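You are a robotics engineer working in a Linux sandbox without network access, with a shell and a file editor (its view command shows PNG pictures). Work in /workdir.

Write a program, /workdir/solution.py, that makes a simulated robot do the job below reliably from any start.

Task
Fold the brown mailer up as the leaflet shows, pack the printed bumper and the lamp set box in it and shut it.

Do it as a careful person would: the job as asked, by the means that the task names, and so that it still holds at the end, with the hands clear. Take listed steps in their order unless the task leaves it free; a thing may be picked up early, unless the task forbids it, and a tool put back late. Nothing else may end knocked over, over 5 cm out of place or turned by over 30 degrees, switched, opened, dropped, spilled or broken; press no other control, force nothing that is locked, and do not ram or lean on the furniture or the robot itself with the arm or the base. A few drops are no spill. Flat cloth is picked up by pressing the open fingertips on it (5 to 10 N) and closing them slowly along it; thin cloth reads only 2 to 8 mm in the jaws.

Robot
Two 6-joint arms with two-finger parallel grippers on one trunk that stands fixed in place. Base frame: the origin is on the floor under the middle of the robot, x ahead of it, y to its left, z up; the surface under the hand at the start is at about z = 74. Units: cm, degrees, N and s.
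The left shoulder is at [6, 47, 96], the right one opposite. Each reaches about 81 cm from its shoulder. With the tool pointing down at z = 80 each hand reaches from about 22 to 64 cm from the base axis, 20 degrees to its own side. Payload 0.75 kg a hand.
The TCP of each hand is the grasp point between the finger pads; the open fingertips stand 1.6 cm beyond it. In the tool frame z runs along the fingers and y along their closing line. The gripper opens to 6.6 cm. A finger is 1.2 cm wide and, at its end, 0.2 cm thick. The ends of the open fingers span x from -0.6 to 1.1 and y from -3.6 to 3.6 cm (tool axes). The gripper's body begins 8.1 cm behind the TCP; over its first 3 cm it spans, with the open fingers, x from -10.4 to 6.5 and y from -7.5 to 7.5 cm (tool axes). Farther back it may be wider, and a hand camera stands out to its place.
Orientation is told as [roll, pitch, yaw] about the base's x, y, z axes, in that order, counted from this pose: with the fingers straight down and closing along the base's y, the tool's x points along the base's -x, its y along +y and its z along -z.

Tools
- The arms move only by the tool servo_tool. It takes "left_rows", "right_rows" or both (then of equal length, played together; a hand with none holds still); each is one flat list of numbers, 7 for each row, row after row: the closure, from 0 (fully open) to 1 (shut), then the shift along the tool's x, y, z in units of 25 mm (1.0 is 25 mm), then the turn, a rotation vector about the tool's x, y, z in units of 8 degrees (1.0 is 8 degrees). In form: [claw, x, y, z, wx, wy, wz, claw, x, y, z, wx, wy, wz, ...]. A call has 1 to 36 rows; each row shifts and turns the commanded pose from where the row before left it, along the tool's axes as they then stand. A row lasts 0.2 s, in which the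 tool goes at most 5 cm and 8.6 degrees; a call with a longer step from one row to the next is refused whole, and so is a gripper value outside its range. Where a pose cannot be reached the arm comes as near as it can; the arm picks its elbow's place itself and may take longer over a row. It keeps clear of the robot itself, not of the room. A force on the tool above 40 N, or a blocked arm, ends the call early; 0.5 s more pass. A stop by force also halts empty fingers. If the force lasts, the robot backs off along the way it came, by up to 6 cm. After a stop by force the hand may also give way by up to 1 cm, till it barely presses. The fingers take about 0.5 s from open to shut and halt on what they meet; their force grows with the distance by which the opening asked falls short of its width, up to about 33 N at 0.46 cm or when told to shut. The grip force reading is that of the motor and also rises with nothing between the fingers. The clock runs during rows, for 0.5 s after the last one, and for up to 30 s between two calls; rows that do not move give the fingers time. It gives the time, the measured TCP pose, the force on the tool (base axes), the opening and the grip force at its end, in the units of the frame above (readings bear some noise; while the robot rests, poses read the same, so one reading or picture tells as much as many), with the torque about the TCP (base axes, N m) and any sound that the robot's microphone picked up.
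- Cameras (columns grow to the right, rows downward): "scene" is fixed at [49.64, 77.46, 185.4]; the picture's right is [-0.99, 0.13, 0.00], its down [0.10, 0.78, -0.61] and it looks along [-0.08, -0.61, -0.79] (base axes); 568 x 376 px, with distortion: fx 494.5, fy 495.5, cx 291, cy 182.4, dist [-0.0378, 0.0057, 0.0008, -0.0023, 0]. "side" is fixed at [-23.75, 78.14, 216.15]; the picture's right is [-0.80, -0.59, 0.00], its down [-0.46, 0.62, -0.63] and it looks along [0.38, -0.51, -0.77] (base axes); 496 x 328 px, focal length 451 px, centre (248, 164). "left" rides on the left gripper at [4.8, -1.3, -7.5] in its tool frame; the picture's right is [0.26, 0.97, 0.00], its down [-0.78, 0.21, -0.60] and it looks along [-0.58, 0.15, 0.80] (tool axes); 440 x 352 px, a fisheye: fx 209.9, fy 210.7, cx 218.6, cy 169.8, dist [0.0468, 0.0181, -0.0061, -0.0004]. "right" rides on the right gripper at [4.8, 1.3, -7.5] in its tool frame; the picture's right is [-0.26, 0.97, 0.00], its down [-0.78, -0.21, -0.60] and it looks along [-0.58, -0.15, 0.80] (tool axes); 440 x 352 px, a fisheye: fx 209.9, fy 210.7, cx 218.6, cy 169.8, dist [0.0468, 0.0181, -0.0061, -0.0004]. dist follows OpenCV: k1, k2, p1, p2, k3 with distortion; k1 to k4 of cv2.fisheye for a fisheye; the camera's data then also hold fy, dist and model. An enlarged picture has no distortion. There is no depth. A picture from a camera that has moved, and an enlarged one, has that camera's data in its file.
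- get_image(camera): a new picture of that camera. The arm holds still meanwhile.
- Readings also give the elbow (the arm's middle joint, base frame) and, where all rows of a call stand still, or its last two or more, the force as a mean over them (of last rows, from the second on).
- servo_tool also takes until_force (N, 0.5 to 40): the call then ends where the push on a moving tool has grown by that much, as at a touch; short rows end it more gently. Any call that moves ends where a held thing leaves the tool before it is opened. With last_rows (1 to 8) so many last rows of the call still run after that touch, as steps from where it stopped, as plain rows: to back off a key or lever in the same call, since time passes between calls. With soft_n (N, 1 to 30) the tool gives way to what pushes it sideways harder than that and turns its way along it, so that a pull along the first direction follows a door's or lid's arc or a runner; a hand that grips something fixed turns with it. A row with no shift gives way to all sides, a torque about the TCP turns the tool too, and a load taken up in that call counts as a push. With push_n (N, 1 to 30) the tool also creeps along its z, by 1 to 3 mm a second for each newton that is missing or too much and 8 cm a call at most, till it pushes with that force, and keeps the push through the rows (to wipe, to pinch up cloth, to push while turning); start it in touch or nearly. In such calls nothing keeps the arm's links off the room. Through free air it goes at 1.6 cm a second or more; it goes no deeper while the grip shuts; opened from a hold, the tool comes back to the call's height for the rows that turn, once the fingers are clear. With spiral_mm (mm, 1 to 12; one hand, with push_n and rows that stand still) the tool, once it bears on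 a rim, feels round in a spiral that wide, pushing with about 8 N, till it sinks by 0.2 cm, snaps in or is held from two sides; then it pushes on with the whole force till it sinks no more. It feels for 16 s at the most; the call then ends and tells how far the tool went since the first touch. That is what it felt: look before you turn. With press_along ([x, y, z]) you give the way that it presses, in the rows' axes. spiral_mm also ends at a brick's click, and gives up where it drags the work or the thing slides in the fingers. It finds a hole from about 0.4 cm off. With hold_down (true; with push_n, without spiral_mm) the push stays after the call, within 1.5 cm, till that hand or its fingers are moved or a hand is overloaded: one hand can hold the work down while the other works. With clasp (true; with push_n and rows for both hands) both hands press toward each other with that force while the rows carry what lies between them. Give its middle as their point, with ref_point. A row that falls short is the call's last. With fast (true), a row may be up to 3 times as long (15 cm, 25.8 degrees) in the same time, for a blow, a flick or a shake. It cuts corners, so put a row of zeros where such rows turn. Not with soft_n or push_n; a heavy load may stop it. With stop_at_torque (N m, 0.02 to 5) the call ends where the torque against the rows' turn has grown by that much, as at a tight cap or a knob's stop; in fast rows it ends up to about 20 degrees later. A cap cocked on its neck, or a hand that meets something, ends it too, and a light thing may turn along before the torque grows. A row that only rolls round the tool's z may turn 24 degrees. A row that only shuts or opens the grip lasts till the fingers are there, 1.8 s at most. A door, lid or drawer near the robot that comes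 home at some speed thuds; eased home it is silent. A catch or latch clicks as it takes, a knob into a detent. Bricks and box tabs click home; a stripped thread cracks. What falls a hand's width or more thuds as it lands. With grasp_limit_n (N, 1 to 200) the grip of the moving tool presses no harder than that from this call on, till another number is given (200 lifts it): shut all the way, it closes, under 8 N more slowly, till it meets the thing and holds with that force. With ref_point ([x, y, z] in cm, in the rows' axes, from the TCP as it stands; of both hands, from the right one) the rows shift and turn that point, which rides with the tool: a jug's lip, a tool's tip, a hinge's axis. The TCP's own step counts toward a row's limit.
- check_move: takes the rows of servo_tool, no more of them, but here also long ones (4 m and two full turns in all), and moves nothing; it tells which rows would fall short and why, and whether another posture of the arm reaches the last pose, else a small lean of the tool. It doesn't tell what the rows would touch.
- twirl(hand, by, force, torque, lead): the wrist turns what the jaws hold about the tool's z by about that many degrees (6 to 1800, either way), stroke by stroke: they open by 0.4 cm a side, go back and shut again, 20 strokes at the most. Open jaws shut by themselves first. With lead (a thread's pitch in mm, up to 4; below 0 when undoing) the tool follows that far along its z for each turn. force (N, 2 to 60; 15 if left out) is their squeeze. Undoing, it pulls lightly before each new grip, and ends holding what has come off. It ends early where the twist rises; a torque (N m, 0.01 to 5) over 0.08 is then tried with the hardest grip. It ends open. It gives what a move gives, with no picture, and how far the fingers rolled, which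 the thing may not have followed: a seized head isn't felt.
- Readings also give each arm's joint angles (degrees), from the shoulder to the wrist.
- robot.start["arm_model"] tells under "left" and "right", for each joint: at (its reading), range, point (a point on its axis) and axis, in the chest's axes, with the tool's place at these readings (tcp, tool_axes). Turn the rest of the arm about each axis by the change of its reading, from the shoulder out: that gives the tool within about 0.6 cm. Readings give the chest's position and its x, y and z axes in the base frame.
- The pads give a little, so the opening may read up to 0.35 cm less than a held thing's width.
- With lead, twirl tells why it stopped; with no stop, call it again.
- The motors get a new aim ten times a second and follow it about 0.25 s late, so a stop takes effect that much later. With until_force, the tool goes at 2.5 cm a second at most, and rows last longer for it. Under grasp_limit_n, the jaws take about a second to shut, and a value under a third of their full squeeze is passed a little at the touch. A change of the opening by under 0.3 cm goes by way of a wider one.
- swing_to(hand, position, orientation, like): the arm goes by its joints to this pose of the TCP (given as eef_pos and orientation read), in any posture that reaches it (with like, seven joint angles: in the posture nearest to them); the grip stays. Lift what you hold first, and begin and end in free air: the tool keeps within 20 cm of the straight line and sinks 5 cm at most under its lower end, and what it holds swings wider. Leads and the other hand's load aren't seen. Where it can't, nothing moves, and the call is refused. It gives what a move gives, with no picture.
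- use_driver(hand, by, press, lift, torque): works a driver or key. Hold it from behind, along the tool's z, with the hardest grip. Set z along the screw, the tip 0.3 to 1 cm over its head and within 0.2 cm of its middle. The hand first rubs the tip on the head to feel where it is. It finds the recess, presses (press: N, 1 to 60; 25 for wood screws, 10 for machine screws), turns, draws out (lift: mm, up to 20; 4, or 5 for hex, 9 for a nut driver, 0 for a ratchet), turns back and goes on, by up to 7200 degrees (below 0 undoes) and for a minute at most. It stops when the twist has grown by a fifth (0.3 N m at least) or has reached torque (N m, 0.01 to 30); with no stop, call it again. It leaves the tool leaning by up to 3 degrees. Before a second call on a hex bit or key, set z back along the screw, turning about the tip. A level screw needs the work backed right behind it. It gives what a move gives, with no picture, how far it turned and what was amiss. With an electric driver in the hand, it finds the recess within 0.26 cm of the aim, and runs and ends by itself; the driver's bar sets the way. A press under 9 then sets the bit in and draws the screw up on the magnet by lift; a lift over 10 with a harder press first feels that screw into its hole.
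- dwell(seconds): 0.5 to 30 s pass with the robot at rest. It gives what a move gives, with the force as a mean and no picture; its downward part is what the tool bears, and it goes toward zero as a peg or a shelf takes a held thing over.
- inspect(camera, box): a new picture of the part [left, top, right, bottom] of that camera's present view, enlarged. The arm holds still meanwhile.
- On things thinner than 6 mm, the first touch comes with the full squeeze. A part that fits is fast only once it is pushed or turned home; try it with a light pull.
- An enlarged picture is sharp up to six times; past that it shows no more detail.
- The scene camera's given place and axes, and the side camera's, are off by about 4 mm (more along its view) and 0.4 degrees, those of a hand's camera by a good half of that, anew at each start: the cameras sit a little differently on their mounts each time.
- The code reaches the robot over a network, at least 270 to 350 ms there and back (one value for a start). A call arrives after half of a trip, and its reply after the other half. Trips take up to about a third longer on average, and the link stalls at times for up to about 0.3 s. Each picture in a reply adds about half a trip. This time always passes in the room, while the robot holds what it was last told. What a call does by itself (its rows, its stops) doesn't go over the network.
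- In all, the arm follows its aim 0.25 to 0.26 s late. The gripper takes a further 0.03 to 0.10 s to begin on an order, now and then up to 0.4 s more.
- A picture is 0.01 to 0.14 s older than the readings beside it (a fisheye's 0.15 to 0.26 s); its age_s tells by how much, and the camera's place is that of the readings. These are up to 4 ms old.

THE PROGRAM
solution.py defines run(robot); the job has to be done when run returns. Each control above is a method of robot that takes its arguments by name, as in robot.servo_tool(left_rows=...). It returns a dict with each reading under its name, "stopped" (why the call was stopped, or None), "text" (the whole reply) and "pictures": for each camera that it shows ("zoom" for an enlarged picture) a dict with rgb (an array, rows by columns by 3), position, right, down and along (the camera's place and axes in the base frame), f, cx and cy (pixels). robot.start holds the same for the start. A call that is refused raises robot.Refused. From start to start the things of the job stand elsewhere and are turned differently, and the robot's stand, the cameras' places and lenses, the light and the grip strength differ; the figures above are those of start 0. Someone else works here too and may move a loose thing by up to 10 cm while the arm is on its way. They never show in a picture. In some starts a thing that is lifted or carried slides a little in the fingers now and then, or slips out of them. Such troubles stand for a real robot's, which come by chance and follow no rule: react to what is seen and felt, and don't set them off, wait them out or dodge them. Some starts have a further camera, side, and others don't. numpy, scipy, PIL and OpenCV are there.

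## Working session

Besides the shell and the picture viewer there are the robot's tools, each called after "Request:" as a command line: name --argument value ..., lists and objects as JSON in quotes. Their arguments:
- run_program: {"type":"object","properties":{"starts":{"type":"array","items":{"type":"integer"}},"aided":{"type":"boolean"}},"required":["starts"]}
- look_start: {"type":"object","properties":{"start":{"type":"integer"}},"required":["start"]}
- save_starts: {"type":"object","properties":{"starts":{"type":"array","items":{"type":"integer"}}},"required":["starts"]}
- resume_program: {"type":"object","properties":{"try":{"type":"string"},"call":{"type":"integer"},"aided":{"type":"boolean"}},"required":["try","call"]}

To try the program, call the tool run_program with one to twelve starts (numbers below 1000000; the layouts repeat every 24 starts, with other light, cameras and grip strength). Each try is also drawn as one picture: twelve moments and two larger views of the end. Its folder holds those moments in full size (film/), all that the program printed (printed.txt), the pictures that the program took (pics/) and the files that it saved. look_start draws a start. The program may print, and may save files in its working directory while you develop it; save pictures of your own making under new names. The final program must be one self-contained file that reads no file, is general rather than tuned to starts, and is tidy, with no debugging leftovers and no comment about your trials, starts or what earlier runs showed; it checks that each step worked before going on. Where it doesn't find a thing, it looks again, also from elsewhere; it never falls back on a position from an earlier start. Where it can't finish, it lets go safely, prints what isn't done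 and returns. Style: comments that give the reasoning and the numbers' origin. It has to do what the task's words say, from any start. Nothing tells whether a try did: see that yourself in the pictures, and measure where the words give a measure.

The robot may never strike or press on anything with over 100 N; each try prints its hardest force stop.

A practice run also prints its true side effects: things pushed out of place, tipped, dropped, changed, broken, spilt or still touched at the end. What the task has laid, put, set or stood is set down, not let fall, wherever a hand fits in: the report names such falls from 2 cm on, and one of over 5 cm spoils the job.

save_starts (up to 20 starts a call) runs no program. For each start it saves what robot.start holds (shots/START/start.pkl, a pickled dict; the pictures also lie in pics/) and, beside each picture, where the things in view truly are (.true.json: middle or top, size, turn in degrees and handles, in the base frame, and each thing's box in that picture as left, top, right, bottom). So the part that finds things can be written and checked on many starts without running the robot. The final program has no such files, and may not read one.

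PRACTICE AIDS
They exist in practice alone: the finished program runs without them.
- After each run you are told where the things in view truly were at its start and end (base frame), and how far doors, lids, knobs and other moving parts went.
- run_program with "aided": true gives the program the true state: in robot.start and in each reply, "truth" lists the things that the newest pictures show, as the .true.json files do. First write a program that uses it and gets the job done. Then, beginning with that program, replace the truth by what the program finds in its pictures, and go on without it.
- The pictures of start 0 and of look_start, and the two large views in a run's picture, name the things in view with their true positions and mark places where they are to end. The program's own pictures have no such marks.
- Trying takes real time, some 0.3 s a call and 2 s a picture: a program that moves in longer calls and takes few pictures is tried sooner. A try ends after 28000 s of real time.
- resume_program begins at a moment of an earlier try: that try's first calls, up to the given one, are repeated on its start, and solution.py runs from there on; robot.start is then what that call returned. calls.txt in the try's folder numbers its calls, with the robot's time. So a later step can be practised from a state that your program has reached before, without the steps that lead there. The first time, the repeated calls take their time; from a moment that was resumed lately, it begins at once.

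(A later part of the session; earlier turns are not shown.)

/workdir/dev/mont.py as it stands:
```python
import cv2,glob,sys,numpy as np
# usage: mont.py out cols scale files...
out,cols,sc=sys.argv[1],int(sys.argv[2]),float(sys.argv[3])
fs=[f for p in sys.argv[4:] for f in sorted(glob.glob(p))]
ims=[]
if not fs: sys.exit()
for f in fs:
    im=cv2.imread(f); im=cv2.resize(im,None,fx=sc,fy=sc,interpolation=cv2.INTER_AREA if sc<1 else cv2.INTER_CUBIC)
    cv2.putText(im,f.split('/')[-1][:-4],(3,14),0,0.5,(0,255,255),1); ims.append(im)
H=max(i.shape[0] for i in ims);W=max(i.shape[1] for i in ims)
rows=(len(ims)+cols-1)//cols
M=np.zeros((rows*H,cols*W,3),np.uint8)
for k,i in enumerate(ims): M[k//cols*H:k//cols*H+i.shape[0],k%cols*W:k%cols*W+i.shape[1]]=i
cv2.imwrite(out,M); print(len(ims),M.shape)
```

```bash
cd /workdir; grep -n "spot\|found" runs/075_start55/log.txt | cut -c1-150; ls runs/075_start55 runs/075_start55/pics | tail -40; cat src/b_see.py
```

```text
9:9 spot printed r55 0.35 (array([ 0.4, -0.8]), 0)
10:11 spot printed r55 0.20 (array([ 2.8, -0.2]), 8)
11:11 spot printed r55 0.78 (array([ 0.2, -0.8]), 0)
12:11 found printed bumper [50.6 32.6] 136 ([50.4, 33.4, 74.8], 136.0)
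13:12 spot lamp se r55 0.92 (array([-0.6, -0.2]), 0)
14:12 found lamp set box [ 34.9 -34.6] 150 ([35.5, -34.4, 74.9], -30.0)
25:23 spot printed r55 0.61 (array([-1.7,  1.6]), 0)
26:25 spot printed r55 0.52 (array([1.2, 2.4]), 2)
27:25 spot printed r55 0.78 (array([ 0.2, -0.8]), 0)
28:25 found printed bumper [50.6 32.6] 136 ([50.4, 33.4, 74.8], 136.0)
29:26 spot lamp se r55 0.82 (array([-0.4,  0. ]), -4)
30:26 found lamp set box [ 35.1 -34.4] 146 ([35.5, -34.4, 74.9], -30.0)
403:362 spot lamp se r55 0.32 (array([-9.5, 87.8]), -66)
404:364 spot lamp se r55 0.18 (array([ 4.1, 77.3]), 36)
405:364 spot lamp se r55 0.48 (array([ 0.6, -0.4]), 16)
407:366 spot lamp se r55 0.60 (array([-0.3,  0.2]), -4)
408:368 spot lamp se r55 0.19 (array([ 4.3, 77.3]), 38)
409:368 spot lamp se r55 0.50 (array([ 0.7, -0.3]), 16)
411:370 spot lamp se r55 0.46 (array([0.1, 0.3]), -4)
412:372 spot lamp se r55 0.19 (array([ 4.4, 77.3]), 34)
413:372 spot lamp se r55 0.50 (array([ 0.7, -0.3]), 16)
415:374 spot lamp se r55 0.58 (array([-0. ,  0.6]), 10)
416:376 spot lamp se r55 0.18 (array([ 4.3, 77.3]), 36)
417:376 spot lamp se r55 0.50 (array([ 0.6, -0.4]), 16)
419:378 spot lamp se r55 0.26 (array([-9.8, 88.5]), -74)
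420:380 spot lamp se r55 0.17 (array([ 4.3, 77.3]), 36)
421:380 spot lamp se r55 0.50 (array([ 0.6, -0.4]), 16)
422:UNFINISHED the lamp set box was not found
378_right.json
378_right.png
389_right.json
389_right.png
408_left.json
408_left.png
409_right.json
409_right.png
410_right.json
410_right.png
411_scene.json
411_scene.png
412_side.json
412_side.png
414_right.json
414_right.png
415_scene.json
415_scene.png
416_side.json
416_side.png
418_right.json
418_right.png
419_scene.json
419_scene.png
420_side.json
420_side.png
422_right.json
422_right.png
423_scene.json
423_scene.png
424_side.json
424_side.png
426_right.json
426_right.png
427_scene.json
427_scene.png
428_side.json
428_side.png
429_zoom.json
429_zoom.png


# -------------------------------------------------------------------------------------------------------------- seeing

# The left half of the die line, traced from the flat mailer (card 0.3 thick). All folding paths are laid out from it.
EDGES = {
    'front': [[(-10.9, 1.1), (-10.9, 8.5)]],
    'front ear': [[(-10.62, 8.7), (-10.62, 10.75), (-9.07, 13.15), (-5.87, 13.15)]],
    'back ear': [[(5.87, 13.15), (9.07, 13.15), (10.62, 10.75), (10.62, 8.7)]],
    'flap': [[(-5.25, 13.4), (-5.25, 14.7)], [(-4.84, 15.0), (-4.54, 20.85), (-1.0, 20.85)],
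             [(1.0, 20.85), (4.54, 20.85), (4.84, 15.0)], [(5.25, 14.7), (5.25, 13.4)]],
    'lid': [[(11.8, 9.4), (12.77, 10.6), (14.16, 11.7), (15.44, 12.52), (18.46, 12.52), (20.1, 7.8)],
            [(21.0, 7.15), (23.66, 7.15), (25.3, 6.5), (25.96, 4.85), (25.96, 0.)]],
}
CREASES = {
    'base': [[(-5.15, 0.), (-5.15, 8.5)], [(5.15, 0.), (5.15, 8.5)], [(-5.0, 8.82), (-1.4, 8.82)], [(1.4, 8.82), (5.0, 8.82)]],
    'front ear': [[(-10.5, 8.5), (-5.6, 8.5)], [(-5.35, 8.9), (-5.35, 12.8)]],
    'back ear': [[(10.5, 8.5), (5.6, 8.5)], [(5.35, 8.9), (5.35, 12.8)]],
    'flap': [[(-4.8, 14.97), (4.8, 14.97)]],
    'lid': [[(10.93, 0.), (10.93, 7.7)], [(20.9, 0.), (20.9, 7.1)], [(11.4, 7.7), (20.0, 7.7)]],
    'slot': [[(-1.0, 8.13), (1.0, 8.13)]],
}
CUT, CREASE, CORNER = 0, 1, 2

# The two things as seen from above (the bumper without its thin ends), and their height.
BUMPER, LAMP = 'printed bumper', 'lamp set box'
SIZE = {BUMPER: (10.6, 2.4), LAMP: (7.0, 4.2)}
THICK = 1.75


def chopped(a, b, normal, kind):
    """A line in pieces of about 1.6 cm: rows of middle (3), half length vector (3), normal toward the brighter side (3), kind."""
    a, b = np.array(a, float), np.array(b, float)
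    n = max(1, round(np.linalg.norm(b - a) / 1.6))
    return [np.r_[a + (b - a) * (i + 0.5) / n, (b - a) / n / 2, normal, kind] for i in range(n)]


def pieces(parts=None):
    """The die line of those parts, (name, side), that still lie flat."""
    rows = []
    for kind, table in ((CUT, EDGES), (CREASE, CREASES)):
        for part, s in ((part, s) for part in table for s in (1, -1) if parts is None or (part, s) in parts):
            for line in table[part]:
                for (ax, ay), (bx, by) in zip(line, line[1:]):
                    rows += chopped([ax, s * ay, 0.3], [bx, s * by, 0.3], unit([ay - by, s * (bx - ax), 0]), kind)
    return np.array(rows).reshape(-1, 10)


def tray_lines(s):
    """The folded tray seen from side s. Light comes from above, so its upright faces are darker than all round them."""
    rows = chopped([-5, 8.9 * s, 0], [5, 8.9 * s, 0], [0, s, 0], CORNER) + chopped([-5, 8.95 * s, 6], [5, 8.95 * s, 6], [0, -s, 0], CORNER)
    for end in (1, -1):
        rows += chopped([5.3 * end, 8.95 * s, 0.2], [5.4 * end, 8.95 * s, 5.8], [end, 0, 0], CORNER)
    rows += chopped([-4.4, -8 * s, 0.35], [4.4, -8 * s, 0.35], [0, s, 0], CORNER)
    return np.array(rows + chopped([-4.6, -8 * s, 6.1], [4.6, -8 * s, 6.1], [0, -s, 0], CORNER))


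def placed(lines, origin, heading):
    R = rot('Z', heading)
    return np.c_[lines[:, :3] @ R.T + origin, lines[:, 3:6] @ R.T, lines[:, 6:9] @ R.T, lines[:, 9]]


def grid(centre, cell, n):
    offsets = np.arange(-n, n + 1) * cell
    return np.stack(np.meshgrid(centre[0] + offsets, centre[1] + offsets, [TABLE], indexing='ij'), -1)[:, :, 0]


class View:
    """One picture with its camera; points are in the base frame."""

    def __init__(self, picture):
        self.cam, self.rgb = picture, picture['rgb'].astype(np.float32) + 2
        self.place = np.array(picture['position'], float)
        self.axes = np.c_[picture['right'], picture['down'], picture['along']]
        self.light = np.log(self.rgb.mean(2))
        smooth = cv2.GaussianBlur(self.rgb, (0, 0), 1)
        warm = np.log(smooth[..., 0] / smooth[..., 2])
        # Brown card is redder than wood, which tells the two apart where they are equally bright.
        self.red = np.log(smooth[..., 0] / smooth[..., 1]) - 0.4 * np.log(smooth[..., 1] / smooth[..., 2])
        # Card and wood are warm in colour, the robot, floor and leaflet are neutral; thin dark cuts survive the opening.
        bright = self.light > np.percentile(self.light, 60)
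        other = (warm < 0.45 * np.percentile(warm[bright], 70)) | (self.light < np.percentile(self.light, 90) - 1.7)
        other = cv2.morphologyEx(other.astype(np.uint8), cv2.MORPH_OPEN, np.ones((7, 7), np.uint8))
        self.clear = 1 - cv2.dilate(other, np.ones((7, 7), np.uint8)).astype(np.float32)

    def project(self, points):
        c, d = self.cam, (points - self.place) @ self.axes
        r = np.hypot(d[..., 0], d[..., 1]) + 1e-9
        k = c.get('dist')
        if c.get('model') == 'fisheye':
            t = np.minimum(np.arctan2(r, d[..., 2]), 1.5)
            x, y = np.moveaxis(d[..., :2], -1, 0) * t * (1 + k[0] * t**2 + k[1] * t**4 + k[2] * t**6 + k[3] * t**8) / r
        else:
            x, y = np.moveaxis(d[..., :2], -1, 0) / np.maximum(d[..., 2], 0.5 * r)
            if k is not None:
                q = x * x + y * y
                g = 1 + k[0] * q + k[1] * q * q
                x, y = x * g + 2 * k[2] * x * y + k[3] * (q + 2 * x * x), y * g + k[2] * (q + 2 * y * y) + 2 * k[3] * x * y
        return np.stack([c['cx'] + c['f'] * x, c['cy'] + c.get('fy', c['f']) * y], -1)

    def sample(self, image, pixels):
        flat = pixels.reshape(len(pixels), -1, 2).astype(np.float32)
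        return cv2.remap(image, flat, None, cv2.INTER_LINEAR).reshape(pixels.shape[:-1] + image.shape[2:])

    def search(self, lines, centre, reach, headings):
        """Tries the level edges among the lines at every place within reach of centre; gives the best (score, origin, heading)."""
        cell, n = 0.4, int(reach / 0.4)
        lines = lines[(lines[:, 9] != CREASE) & (lines[:, 5] == 0)]
        rim = int(np.hypot(lines[:, 0], lines[:, 1]).max() / cell) + 2
        plan = grid(centre, cell, n + rim)
        slopes, maps, best = {}, {}, (-np.inf, None, None)
        for z in np.unique(lines[:, 2]):
            pixels = self.project(plan + [0, 0, z])
            clear = cv2.erode(self.sample(self.clear, pixels), np.ones((3, 3))) > 0.99
            slopes[z] = np.array(np.gradient(cv2.GaussianBlur(self.sample(self.light, pixels), (0, 0), 1.2))) * clear
        for heading in headings:
            total = np.zeros((2 * n + 1, 2 * n + 1), np.float32)
            for z, line in zip(lines[:, 2], placed(lines, 0, heading)):
                key = z, int(round(np.degrees(np.arctan2(line[7], line[6])) / 15)) % 24
                if key not in maps:
                    gx, gy = slopes[z]
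                    c, s = polar(1, 15 * key[1])
                    maps[key] = cv2.dilate(np.tanh((c * gx + s * gy - abs(c * gy - s * gx)) / 0.03).astype(np.float32), np.ones((3, 3)))
                i, j = np.round(line[:2] / cell).astype(int) + rim
                total += maps[key][i:i + 2 * n + 1, j:j + 2 * n + 1]
            i, j = np.unravel_index(cv2.blur(total, (3, 3)).argmax(), total.shape)
            if total[i, j] / len(lines) > best[0]:
                best = total[i, j] / len(lines), plan[i + rim, j + rim], float(heading)
        return best

    def spot(self, item, centre, reach):
        """The best match (score, centre, direction of the long side) for a thing's coloured outline within reach of centre."""
        red, green, blue = np.moveaxis(np.log(cv2.GaussianBlur(self.rgb, (0, 0), 0.7) + 6), 2, 0)
        # The bumper is yellow; the lamp set box is blue with a yellow band, and white in its print and where it glares.
        # Colours count from that of the wood, which takes out the camera's cast.
        beyond_wood = lambda layer: layer - np.median(layer[self.clear > 0.5])
        cool = blue - (red + green) / 2
        yellow = np.clip((beyond_wood(green - blue - 1.2 * (red - green)) - 0.1) / 0.25, 0, 1) * (beyond_wood(red) > -1.2)
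        # White counts only in a near search, since the leaflets farther off are white too.
        white = np.clip((beyond_wood(cool) - 0.12) / 0.12, 0, 1) * (beyond_wood(blue) > 0.2) * (reach < 20)
        blue = np.clip((beyond_wood(cool) - 0.3) / 0.25, 0, 1) * (cool > 0.05)
        corners = np.array([[1, 1], [1, -1], [-1, -1], [-1, 1]]) * SIZE[item] / 2
        axes = np.arange(0, 180, 12.)
        for cell in (0.4, 0.12):
            rim = int(8.5 / cell)
            plan = grid(centre, cell, int(reach / cell) + rim) + [0, 0, THICK / 2]
            y, w, b = (self.sample(layer, self.project(plan)) for layer in (yellow, white, blue))
            if item == LAMP:
                mixed = cv2.morphologyEx(np.max([y, w, b], 0), cv2.MORPH_CLOSE, np.ones((int(1 / cell) | 1,) * 2))
                colour = mixed * np.clip(8 * cv2.GaussianBlur(b, (0, 0), 2 / cell), 0, 1)
            else:
                colour = y
            # Seen aslant, the sides smear the outline along the line of sight.
            smear = (cell < 0.2) * (np.asarray(centre)[:2] - self.place[:2]) / (self.place[2] - TABLE) * THICK / 2
            best = -np.inf, centre, 0.
            for axis in axes:
                outline = corners @ rot('Z', axis)[:2, :2].T
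                hull = cv2.convexHull(np.round((np.r_[outline + smear, outline - smear][:, ::-1] / cell + rim) * 16).astype(np.int32))
                inside = cv2.fillConvexPoly(np.zeros((2 * rim + 1,) * 2, np.uint8), hull, 255, cv2.LINE_AA, 4) / np.float32(255)
                ring = cv2.dilate(inside, cv2.getStructuringElement(cv2.MORPH_ELLIPSE, (int(2.8 / cell) | 1,) * 2)) - inside
                score = cv2.matchTemplate(colour, inside / inside.sum() - ring / ring.sum(), cv2.TM_CCORR)
                i, j = np.unravel_index(score.argmax(), score.shape)
                if score[i, j] > best[0]:
                    best = float(score[i, j]), plan[i + rim, j + rim], axis
            centre, reach, axes = best[1], 1.5, best[2] + np.arange(-16, 17, 2.)
        return best

    def shift(self, change, pivot):
        """Turns the camera about the pivot and shifts it."""
        R = Rot.from_rotvec(change[3:]).as_matrix()
        self.place, self.axes = pivot + R @ (self.place - pivot) + change[:3], R @ self.axes

    def evidence(self, lines, reach):
        """For each piece: how much the picture looks like it at each pixel step across it, and where that can be told."""
        middle, half, normal, crease = lines[:, :3], lines[:, 3:6], lines[:, 6:9], lines[:, 9] == CREASE
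        # Of a cut edge that faces the camera, the foot is what stands out against the table.
        facing = ((self.place - middle) * normal).sum(1) > 0
        middle = middle - np.outer(facing & (lines[:, 9] == CUT), [0, 0, 0.3])
        at = self.project(middle)
        along = (self.project(middle + half) - self.project(middle - half)) / 2
        across = along[:, ::-1] * [1, -1] / (np.linalg.norm(along, axis=1)[:, None] + 1e-9)
        scale = ((self.project(middle + 0.1 * normal) - at) * across).sum(1) * 10
        across, scale = across * np.sign(scale)[:, None], abs(scale)
        steps = np.arange(-reach - 8, reach + 9.)
        strip = at[:, None, None] + steps[:, None, None] * across[:, None, None] + np.linspace(-0.9, 0.9, 7)[:, None] * along[:, None, None]
        profile, clear = self.sample(self.light, strip).mean(2), self.sample(self.clear, strip).min(2) > 0.99
        index = np.arange(8, len(steps) - 8)
        width = np.where(crease, np.clip(np.round(0.5 * scale), 2, 8), np.clip(np.round(0.1 * scale), 1, 3)).astype(int)[:, None]
        row = np.arange(len(lines))[:, None]
        inner, here, outer = profile[row, index - width], profile[row, index], profile[row, index + width]
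        red = cv2.blur(self.sample(self.red, strip).mean(2), (3, 1))
        # A cut or corner is a step in brightness (some 12 %) and redness; a crease is a dark groove (some 5 %).
        step = (outer - inner) / 0.12 + (red[:, index - 3] - red[:, index + 3]) * 45
        strength = np.where(crease[:, None], ((inner + outer) / 2 - here - 0.25 * abs(inner - outer)) / 0.05, step)
        valid = clear[row, index - width] & clear[row, index + width] & (scale[:, None] > 1.5)
        # A strong edge saturates the tanh over several pixels; its share of the nearby peak keeps it sharp.
        peak = cv2.dilate(strength, np.ones((1, 9)))
        share = np.where(peak > 1, np.clip(strength / np.maximum(peak, 1), 0.3, 1), 1)
        return np.tanh(strength) * share * valid, valid, middle, at, across

    def register(self, lines, pivot, doubt):
        """Moves the camera till the lines lie on their images.

        Returns the move (shift, turn about the pivot), its information matrix, and the mean evidence and count of the pieces in sight.
        """
        rng, prior = np.random.default_rng(0), np.linalg.inv(doubt)
        total, cov = np.zeros(6), doubt
        for blur, reach, tries in ((4., 45, 4000), (2.5, 25, 1200), (1.2, 12, 600), (0.6, 8, 400)):
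            strength, valid, middle, at, across = self.evidence(lines, reach)
            moves = [np.eye(3)[i] + 0 * middle for i in range(3)] + [np.cross(np.eye(3)[i], middle - pivot) for i in range(3)]
            slope = np.stack([((self.project(middle - 0.002 * m) - at) * across).sum(1) / 0.002 for m in moves], 1)
            gain = cv2.GaussianBlur(np.maximum(strength, -0.2).astype(np.float32), (0, 1), blur) * max(1, blur / 1.5)
            gain[:, [0, -1]] = 0
            mean, row = np.zeros(6), np.arange(len(lines))
            for _ in range(6):
                # Cross-entropy search: the best few per cent of the drawn moves give the next draw.
                trial = rng.multivariate_normal(mean, cov, tries)
                place = np.clip(np.round(trial @ slope.T).astype(int) + reach, 0, 2 * reach)
                score = gain[row, place].sum(1) - 0.25 * ((total + trial) @ prior * (total + trial)).sum(1)
                best = trial[np.argsort(-score)[:max(25, tries // 60)]]
                mean, cov = best.mean(0), np.cov(best.T) * 1.3 + 1e-12 * np.eye(6)
            self.shift(mean, pivot)
            pivot, total = pivot + mean[:3], total + mean
            seen = valid[:, reach]
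            cov = np.linalg.inv(slope[seen].T @ slope[seen] / (max(1, seen.sum()) * (0.6 * blur)**2) + 4 * prior)
        strength, valid = (table[:, 3:-3] for table in self.evidence(lines, 4)[:2])
        found = slope[strength.max(1) > 0.5]
        return total, found.T @ found / 1.5**2, strength.max(1).sum() / max(1, valid[:, 1].sum()), int(valid[:, 1].sum())


# Standard deviations of an arm's errors, sized to the stated millimetres and 2 to 6 degrees at the fingertips: joint zeros,
# shoulder place, camera place, camera turn (rad). SCATTER is what changes from posture to posture besides (cm, rad).
ARM_DOUBT = np.r_[1, 1, 1, 3, 1.5, 1.5, [0.6] * 3, [0.2] * 3, [0.005] * 3]
SCATTER = np.diag(np.r_[[0.12] * 3, [0.006] * 3]**2)


class Eyes(Arms):
    """Learns the arms' errors and the mailer's pose together (a Kalman filter) from hand camera pictures of the die line."""

    def __init__(self, robot):
        super().__init__(robot)
        self.doubt = np.diag(np.r_[ARM_DOUBT, ARM_DOUBT, 1, 1, 2]**2)
        # How far the mailer is folded: the parts that still lie flat, boxes round those that stand, and whether it is a tray.
        self.lying = {(part, s) for part in (*EDGES, *CREASES) for s in (1, -1)}
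        self.standing, self.tray = [], False

    def unsure(self, cm, deg):
        self.doubt[30:, 30:] += np.diag([cm, cm, deg])**2

    def view(self, hand, picture=None):
        view = View(picture or self.call('get_image', camera=hand)['pictures'][hand])
        (raw_tip, raw_R), (tip, R), mount = self.raw(hand), self.read(hand), self.error[hand][9:]
        turn = R @ Rot.from_rotvec(mount[3:]).as_matrix() @ raw_R.T
        view.place, view.axes = tip + turn @ (view.place - raw_tip) + R @ mount[:3], turn @ view.axes
        return view

    def fixed_views(self):
        cameras = [name for name in ('scene', 'side') if name in self.robot.start['pictures']]
        return [View(self.call('get_image', camera=name)['pictures'][name]) for name in cameras]

    def in_sight(self, view):
        """The mailer's lines that this camera should see, as far as it has been folded."""
        eye = self.local(view.place)
        s = np.sign(eye[1])
        if self.tray:
            return tray_lines(s)
        lines = pieces(self.lying)
        for low, high in self.standing:
            ray = eye - lines[:, :3]
            ends = np.sort([(low - lines[:, :3]) / ray, (high - lines[:, :3]) / ray], 0)
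            lines = lines[np.maximum(ends[0].max(1), 0) > np.minimum(ends[1].min(1), 1)]
        if len(self.standing) < 2:
            return lines
        # With both walls up, their dark feet tell more than the far flap, which the other hand hides.
        ends = (-6, 8.3) if len(self.standing) == 2 else (-5, 2)
        feet = [row for end in (1, -1) for row in chopped([5 * end, ends[0] * s, 0.3], [5 * end, ends[1] * s, 0.3], [-end, 0, 0], CORNER)]
        return np.r_[lines[lines[:, 1] * s > 0], feet]

    def match(self, hand, picture):
        """Fits the mailer to a hand's picture: quality, count of lines, the camera's move, its information and its derivatives."""
        view, (tip, R) = self.view(hand, picture), self.read(hand)
        q, first = ik(hand, tip, R)[0], 15 * (hand == 'right')
        p0, R0 = fk(hand, q)
        H = np.zeros((6, 33))
        for i in range(6):
            p1, R1 = fk(hand, q + 0.1 * np.eye(6)[i])
            H[:, first + i] = 10 * np.r_[p1 - p0, Rot.from_matrix(R1 @ R0.T).as_rotvec()]
        H[:3, first + 6:first + 9], H[:3, first + 9:first + 12], H[3:, first + 12:first + 15] = np.eye(3), R, R
        H[:2, 30:32], H[:, 32] = -np.eye(2), -np.radians(np.r_[np.cross([0, 0, 1], tip - self.origin), 0, 0, 1])
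        lines = placed(self.in_sight(view), self.origin, self.heading)
        move, information, quality, count = view.register(lines, tip, 4 * (H @ self.doubt @ H.T + SCATTER))
        return quality, count, move, information, H

    def look(self, hand, picture):
        for _ in range(3):
            quality, count, move, information, H = self.match(hand, picture)
            # Wood grain and shadows alone give a quality of up to about 0.45; the tray's strong corners give nearly 1.
            if quality < (0.8 if self.tray else 0.55) or count < 15:
                return False
            expected = H @ self.doubt @ H.T + SCATTER
            blur = SCATTER + np.linalg.inv(information + 1e-3 * np.linalg.inv(expected))
            # A change of twice its expected square (6) means that the mailer has moved, not the arm; it is then fitted anew.
            moved = move @ np.linalg.solve(expected + blur, move) > 12
            if moved:
                self.unsure(4, 10)
            gain = self.doubt @ H.T @ np.linalg.inv(H @ self.doubt @ H.T + blur)
            change, self.doubt = gain @ move, self.doubt - gain @ H @ self.doubt
            self.error = {'left': self.error['left'] + change[:15], 'right': self.error['right'] + change[15:30]}
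            self.origin, self.heading = self.origin + np.r_[change[30:32], 0], self.heading + change[32]
            if not moved:
                break
            self.unsure(1.5, 5)
        return True

    def adopt(self, guesses, pictures):
        """Takes that one of the guessed poses (origin, heading) which the hands' pictures bear out best, if any."""
        before = self.origin, self.heading, self.doubt.copy()
        self.unsure(1.5, 4)

        def support(guess):
            self.origin, self.heading = guess
            return sum(max(0, quality - 0.45) * count for quality, count, *_ in (self.match(*pair) for pair in pictures.items()))
        self.origin, self.heading = max(guesses, key=support)
        if any([self.look(*pair) for pair in pictures.items()]):
            return True
        self.origin, self.heading, self.doubt = before
        return False

    def pictures(self, *hands):
        return {hand: self.call('get_image', camera=hand)['pictures'][hand] for hand in hands}

    def refresh(self, *hands, cm=0.6, deg=2.):
        """Brings the mailer's pose up to date; where it is not as expected, it is searched for within 14 cm."""
        pictures = self.pictures(*hands)
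        self.unsure(cm, deg)
        if any([self.look(*pair) for pair in pictures.items()]):
            return True
        views = [self.view(*pair) for pair in pictures.items()] + self.fixed_views()
        guesses = [view.search(self.in_sight(view), self.origin, 14, self.heading + np.arange(-45, 46, 3.))[1:] for view in views]
        return self.adopt(guesses + [(self.origin, self.heading)], pictures)
```

```bash
cd /workdir && python3 dev/mont.py /tmp/m.png 3 1 runs/075_start55/pics/410_right.png runs/075_start55/pics/414_right.png runs/075_start55/pics/418_right.png runs/075_start55/pics/422_right.png runs/075_start55/pics/411_scene.png runs/075_start55/pics/412_side.png; ls dev; ls runs/075_start55/pics | head -30
```

```text
6 (752, 1704, 3)
bot.py
cal.py
cal2.py
cal3.py
devlib.py
e1.py
e2.py
e3.py
f0.py
f1.py
f2.py
f3.py
f4.py
f5.py
f6.py
g.py
h.py
i.py
idk.py
j.py
kin.py
lib.py
mock.py
mont.py
opt.py
p1.py
p2.py
r1.py
r2.py
r3.py
r4.py
rect.py
rest.py
rolls.py
rolls2.py
rolls3.py
rolls4.py
sab.py
shuts.py
t_lay.py
t_look.py
t_reopen.py
t_search.py
t_shut.py
t_spot.py
t_spot2.py
t_tray.py
top.py
000_left.json
000_left.png
000_right.json
000_right.png
000_scene.json
000_scene.png
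000_side.json
000_side.png
002_scene.json
002_scene.png
003_side.json
003_side.png
004_left.json
004_left.png
005_right.json
005_right.png
008_left.json
008_left.png
009_right.json
009_right.png
010_left.json
010_left.png
012_scene.json
012_scene.png
013_side.json
013_side.png
014_right.json
014_right.png
016_left.json
016_left.png
```

View /tmp/m.png

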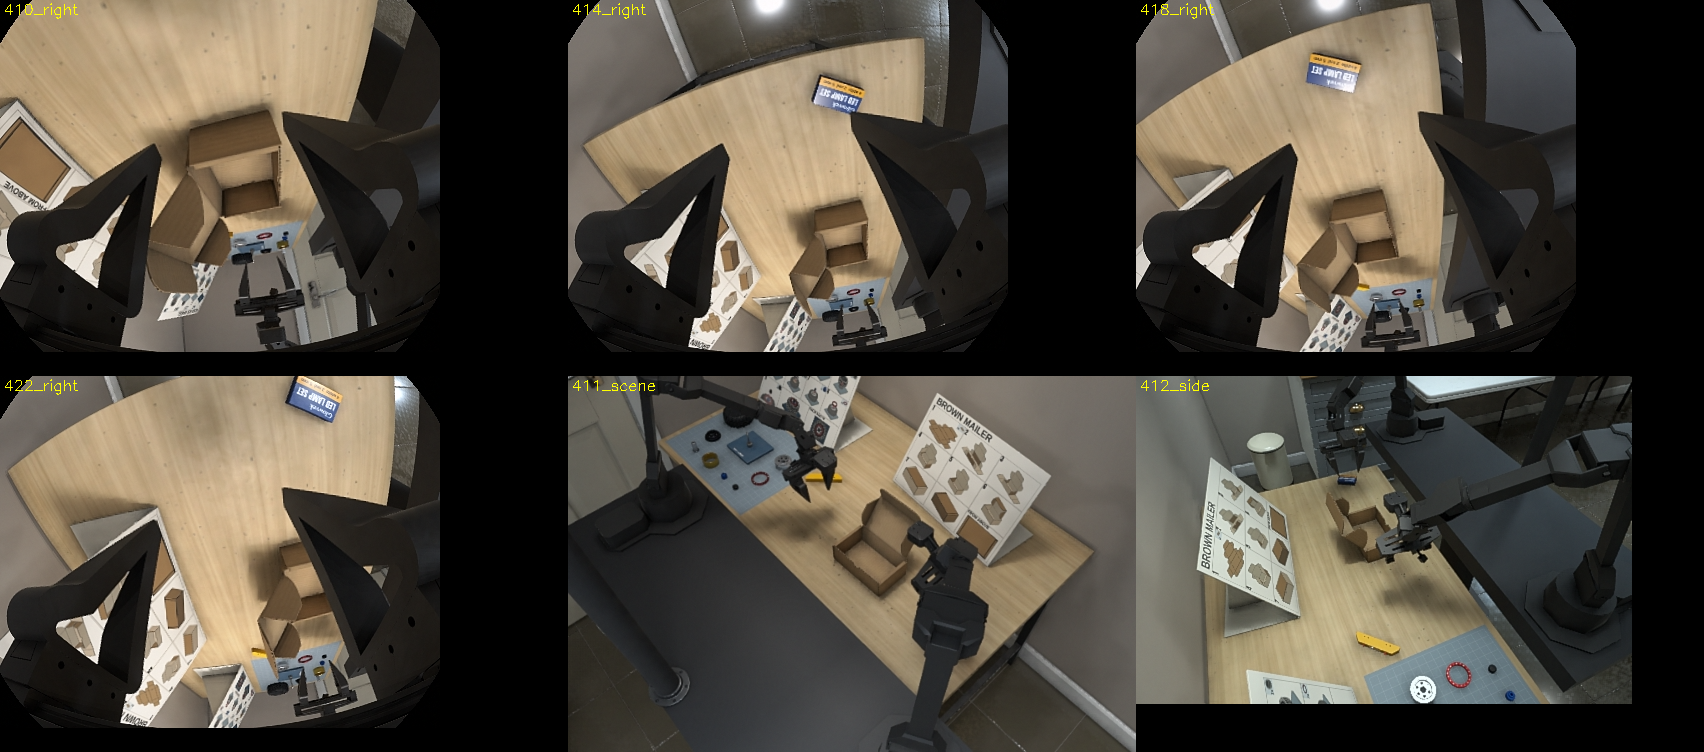

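```bash
cd /workdir && cat dev/t_spot.py; echo ------; cat dev/t_spot2.py; echo -----; cat runs/075_start55/pics/414_right.json | head -c 900; echo; ls shots | wc -l; ls shots/3 shots/3/pics; cat runs/*/log.txt | grep " spot " | awk '{print $3,$(NF>8?5:4)}' | sort | uniq -c
```

```text
import pickle,json,glob,time,sys
exec(open('src/a_core.py').read()+open('src/b_see.py').read())
for n in range(0,40):
    st=pickle.load(open(f'shots/{n}/start.pkl','rb'))
    o=f'{n:2d}'
    for it in(BUMPER,LAMP):
      tr=[t for f in glob.glob(f'shots/{n}/pics/*.true.json') for t in json.load(open(f))['things'] if t['name']==it][0]
      for c in('scene','side','left' if it==BUMPER else 'right'):
        t=time.time(); v=View(st['pictures'][c]); sc,p,h=v.spot(it,[40,0],55)
        d=np.linalg.norm(p[:2]-tr['centre'][:2])
        o+=f" |{sc:.2f} "+(f"{d:3.1f} {wrap(2*(h-tr['yaw']))/2:3.0f}" if d<6 else '  WRONG')
      o+=' |'
    print(o)
------
import glob,json,re,sys
from PIL import Image
def lib(d):
    g={}; exec(open(d+'/a_core.py').read()+open(d+'/b_see.py').read(),g); return g
N,O=lib('src'),lib('old/067'); np=N['np']
for run in sorted(glob.glob('runs/067_start*')):
    m=[l for l in open(run+'/log.txt') if 'found lamp' in l][0]
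    tr=eval(m[m.index('(['):]); out=run[9:]
    for f in sorted(glob.glob(run+'/pics/*.json')):
        c=json.load(open(f))
        if 'zoom' in f or 'left' in f or 'true' in f: continue
        c['rgb']=np.array(Image.open(f[:-4]+'png').convert('RGB'))
        if 'right' in f[-11:]:
            if np.hypot(*(np.array(c['position'][:2])-tr[0][:2]))>9 or c['position'][2]<88: continue
            a=(tr[0],14)
        elif int(f.split('/')[-1][:3])>14: continue
        else: a=([42,0],55)
        out+='\n   '+f.split('/')[-1][:9]
        for g in(O,N):
            sc,p,h=g['View'](c).spot(g['LAMP'],*a); d=np.linalg.norm(p[:2]-tr[0][:2])
            out+=f" |{sc:.2f} "+(f"{d:3.1f} {g['wrap'](2*(h-tr[1]))/2:3.0f}" if d<6 else '  WRONG')
    print(out)
-----
{"position": [40.82, -44.5, 105.41], "right": [-0.9665, 0.2535, -0.039], "down": [0.1881, 0.804, 0.5641], "along": [0.1743, 0.5379, -0.8248], "f": 209.9, "cx": 218.6, "cy": 169.8, "fy": 210.7, "dist": [0.0468, 0.0181, -0.0061, -0.0004], "model": "fisheye", "age_s": 0.19}
40
shots/3:
pics
start.pkl

shots/3/pics:
000_left.json
000_left.png
000_left.true.json
000_right.json
000_right.png
000_right.true.json
000_scene.json
000_scene.png
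000_scene.true.json
000_side.json
000_side.png
000_side.true.json
    124 lamp r14
    665 lamp r55
     64 lamp r9
      4 printed 0.00
      1 printed 0.03
      1 printed 0.04
      1 printed 0.05
      1 printed 0.10
      2 printed 0.11
      1 printed 0.12
      2 printed 0.13
      3 printed 0.14
      4 printed 0.15
      2 printed 0.16
      8 printed 0.17
      1 printed 0.18
      1 printed 0.19
      1 printed 0.20
      5 printed 0.23
      1 printed 0.24
      1 printed 0.25
      1 printed 0.28
      3 printed 0.29
     13 printed 0.30
      6 printed 0.31
      5 printed 0.32
      2 printed 0.33
      1 printed 0.34
      5 printed 0.35
      3 printed 0.36
      2 printed 0.37
      1 printed 0.38
      1 printed 0.39
      1 printed 0.42
      1 printed 0.43
      2 printed 0.44
      2 printed 0.45
      2 printed 0.46
      1 printed 0.49
      2 printed 0.50
      1 printed 0.54
      1 printed 0.55
      1 printed 0.57
      1 printed 0.58
      1 printed 0.59
      1 printed 0.60
      2 printed 0.61
      2 printed 0.63
      2 printed 0.64
      1 printed 0.65
      1 printed 0.66
      2 printed 0.67
      6 printed 0.68
      4 printed 0.69
      5 printed 0.70
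      7 printed 0.71
      3 printed 0.72
      3 printed 0.73
      8 printed 0.74
      5 printed 0.75
      7 printed 0.76
     14 printed 0.77
      8 printed 0.78
      6 printed 0.79
      6 printed 0.80
      2 printed 0.81
      6 printed 0.82
      5 printed 0.83
     13 printed 0.84
     16 printed 0.85
     32 printed 0.86
     38 printed 0.87
     40 printed 0.88
     25 printed 0.89
     10 printed 0.90
      3 printed 0.91
     78 printed r14
    234 printed r55
     26 printed r9
```

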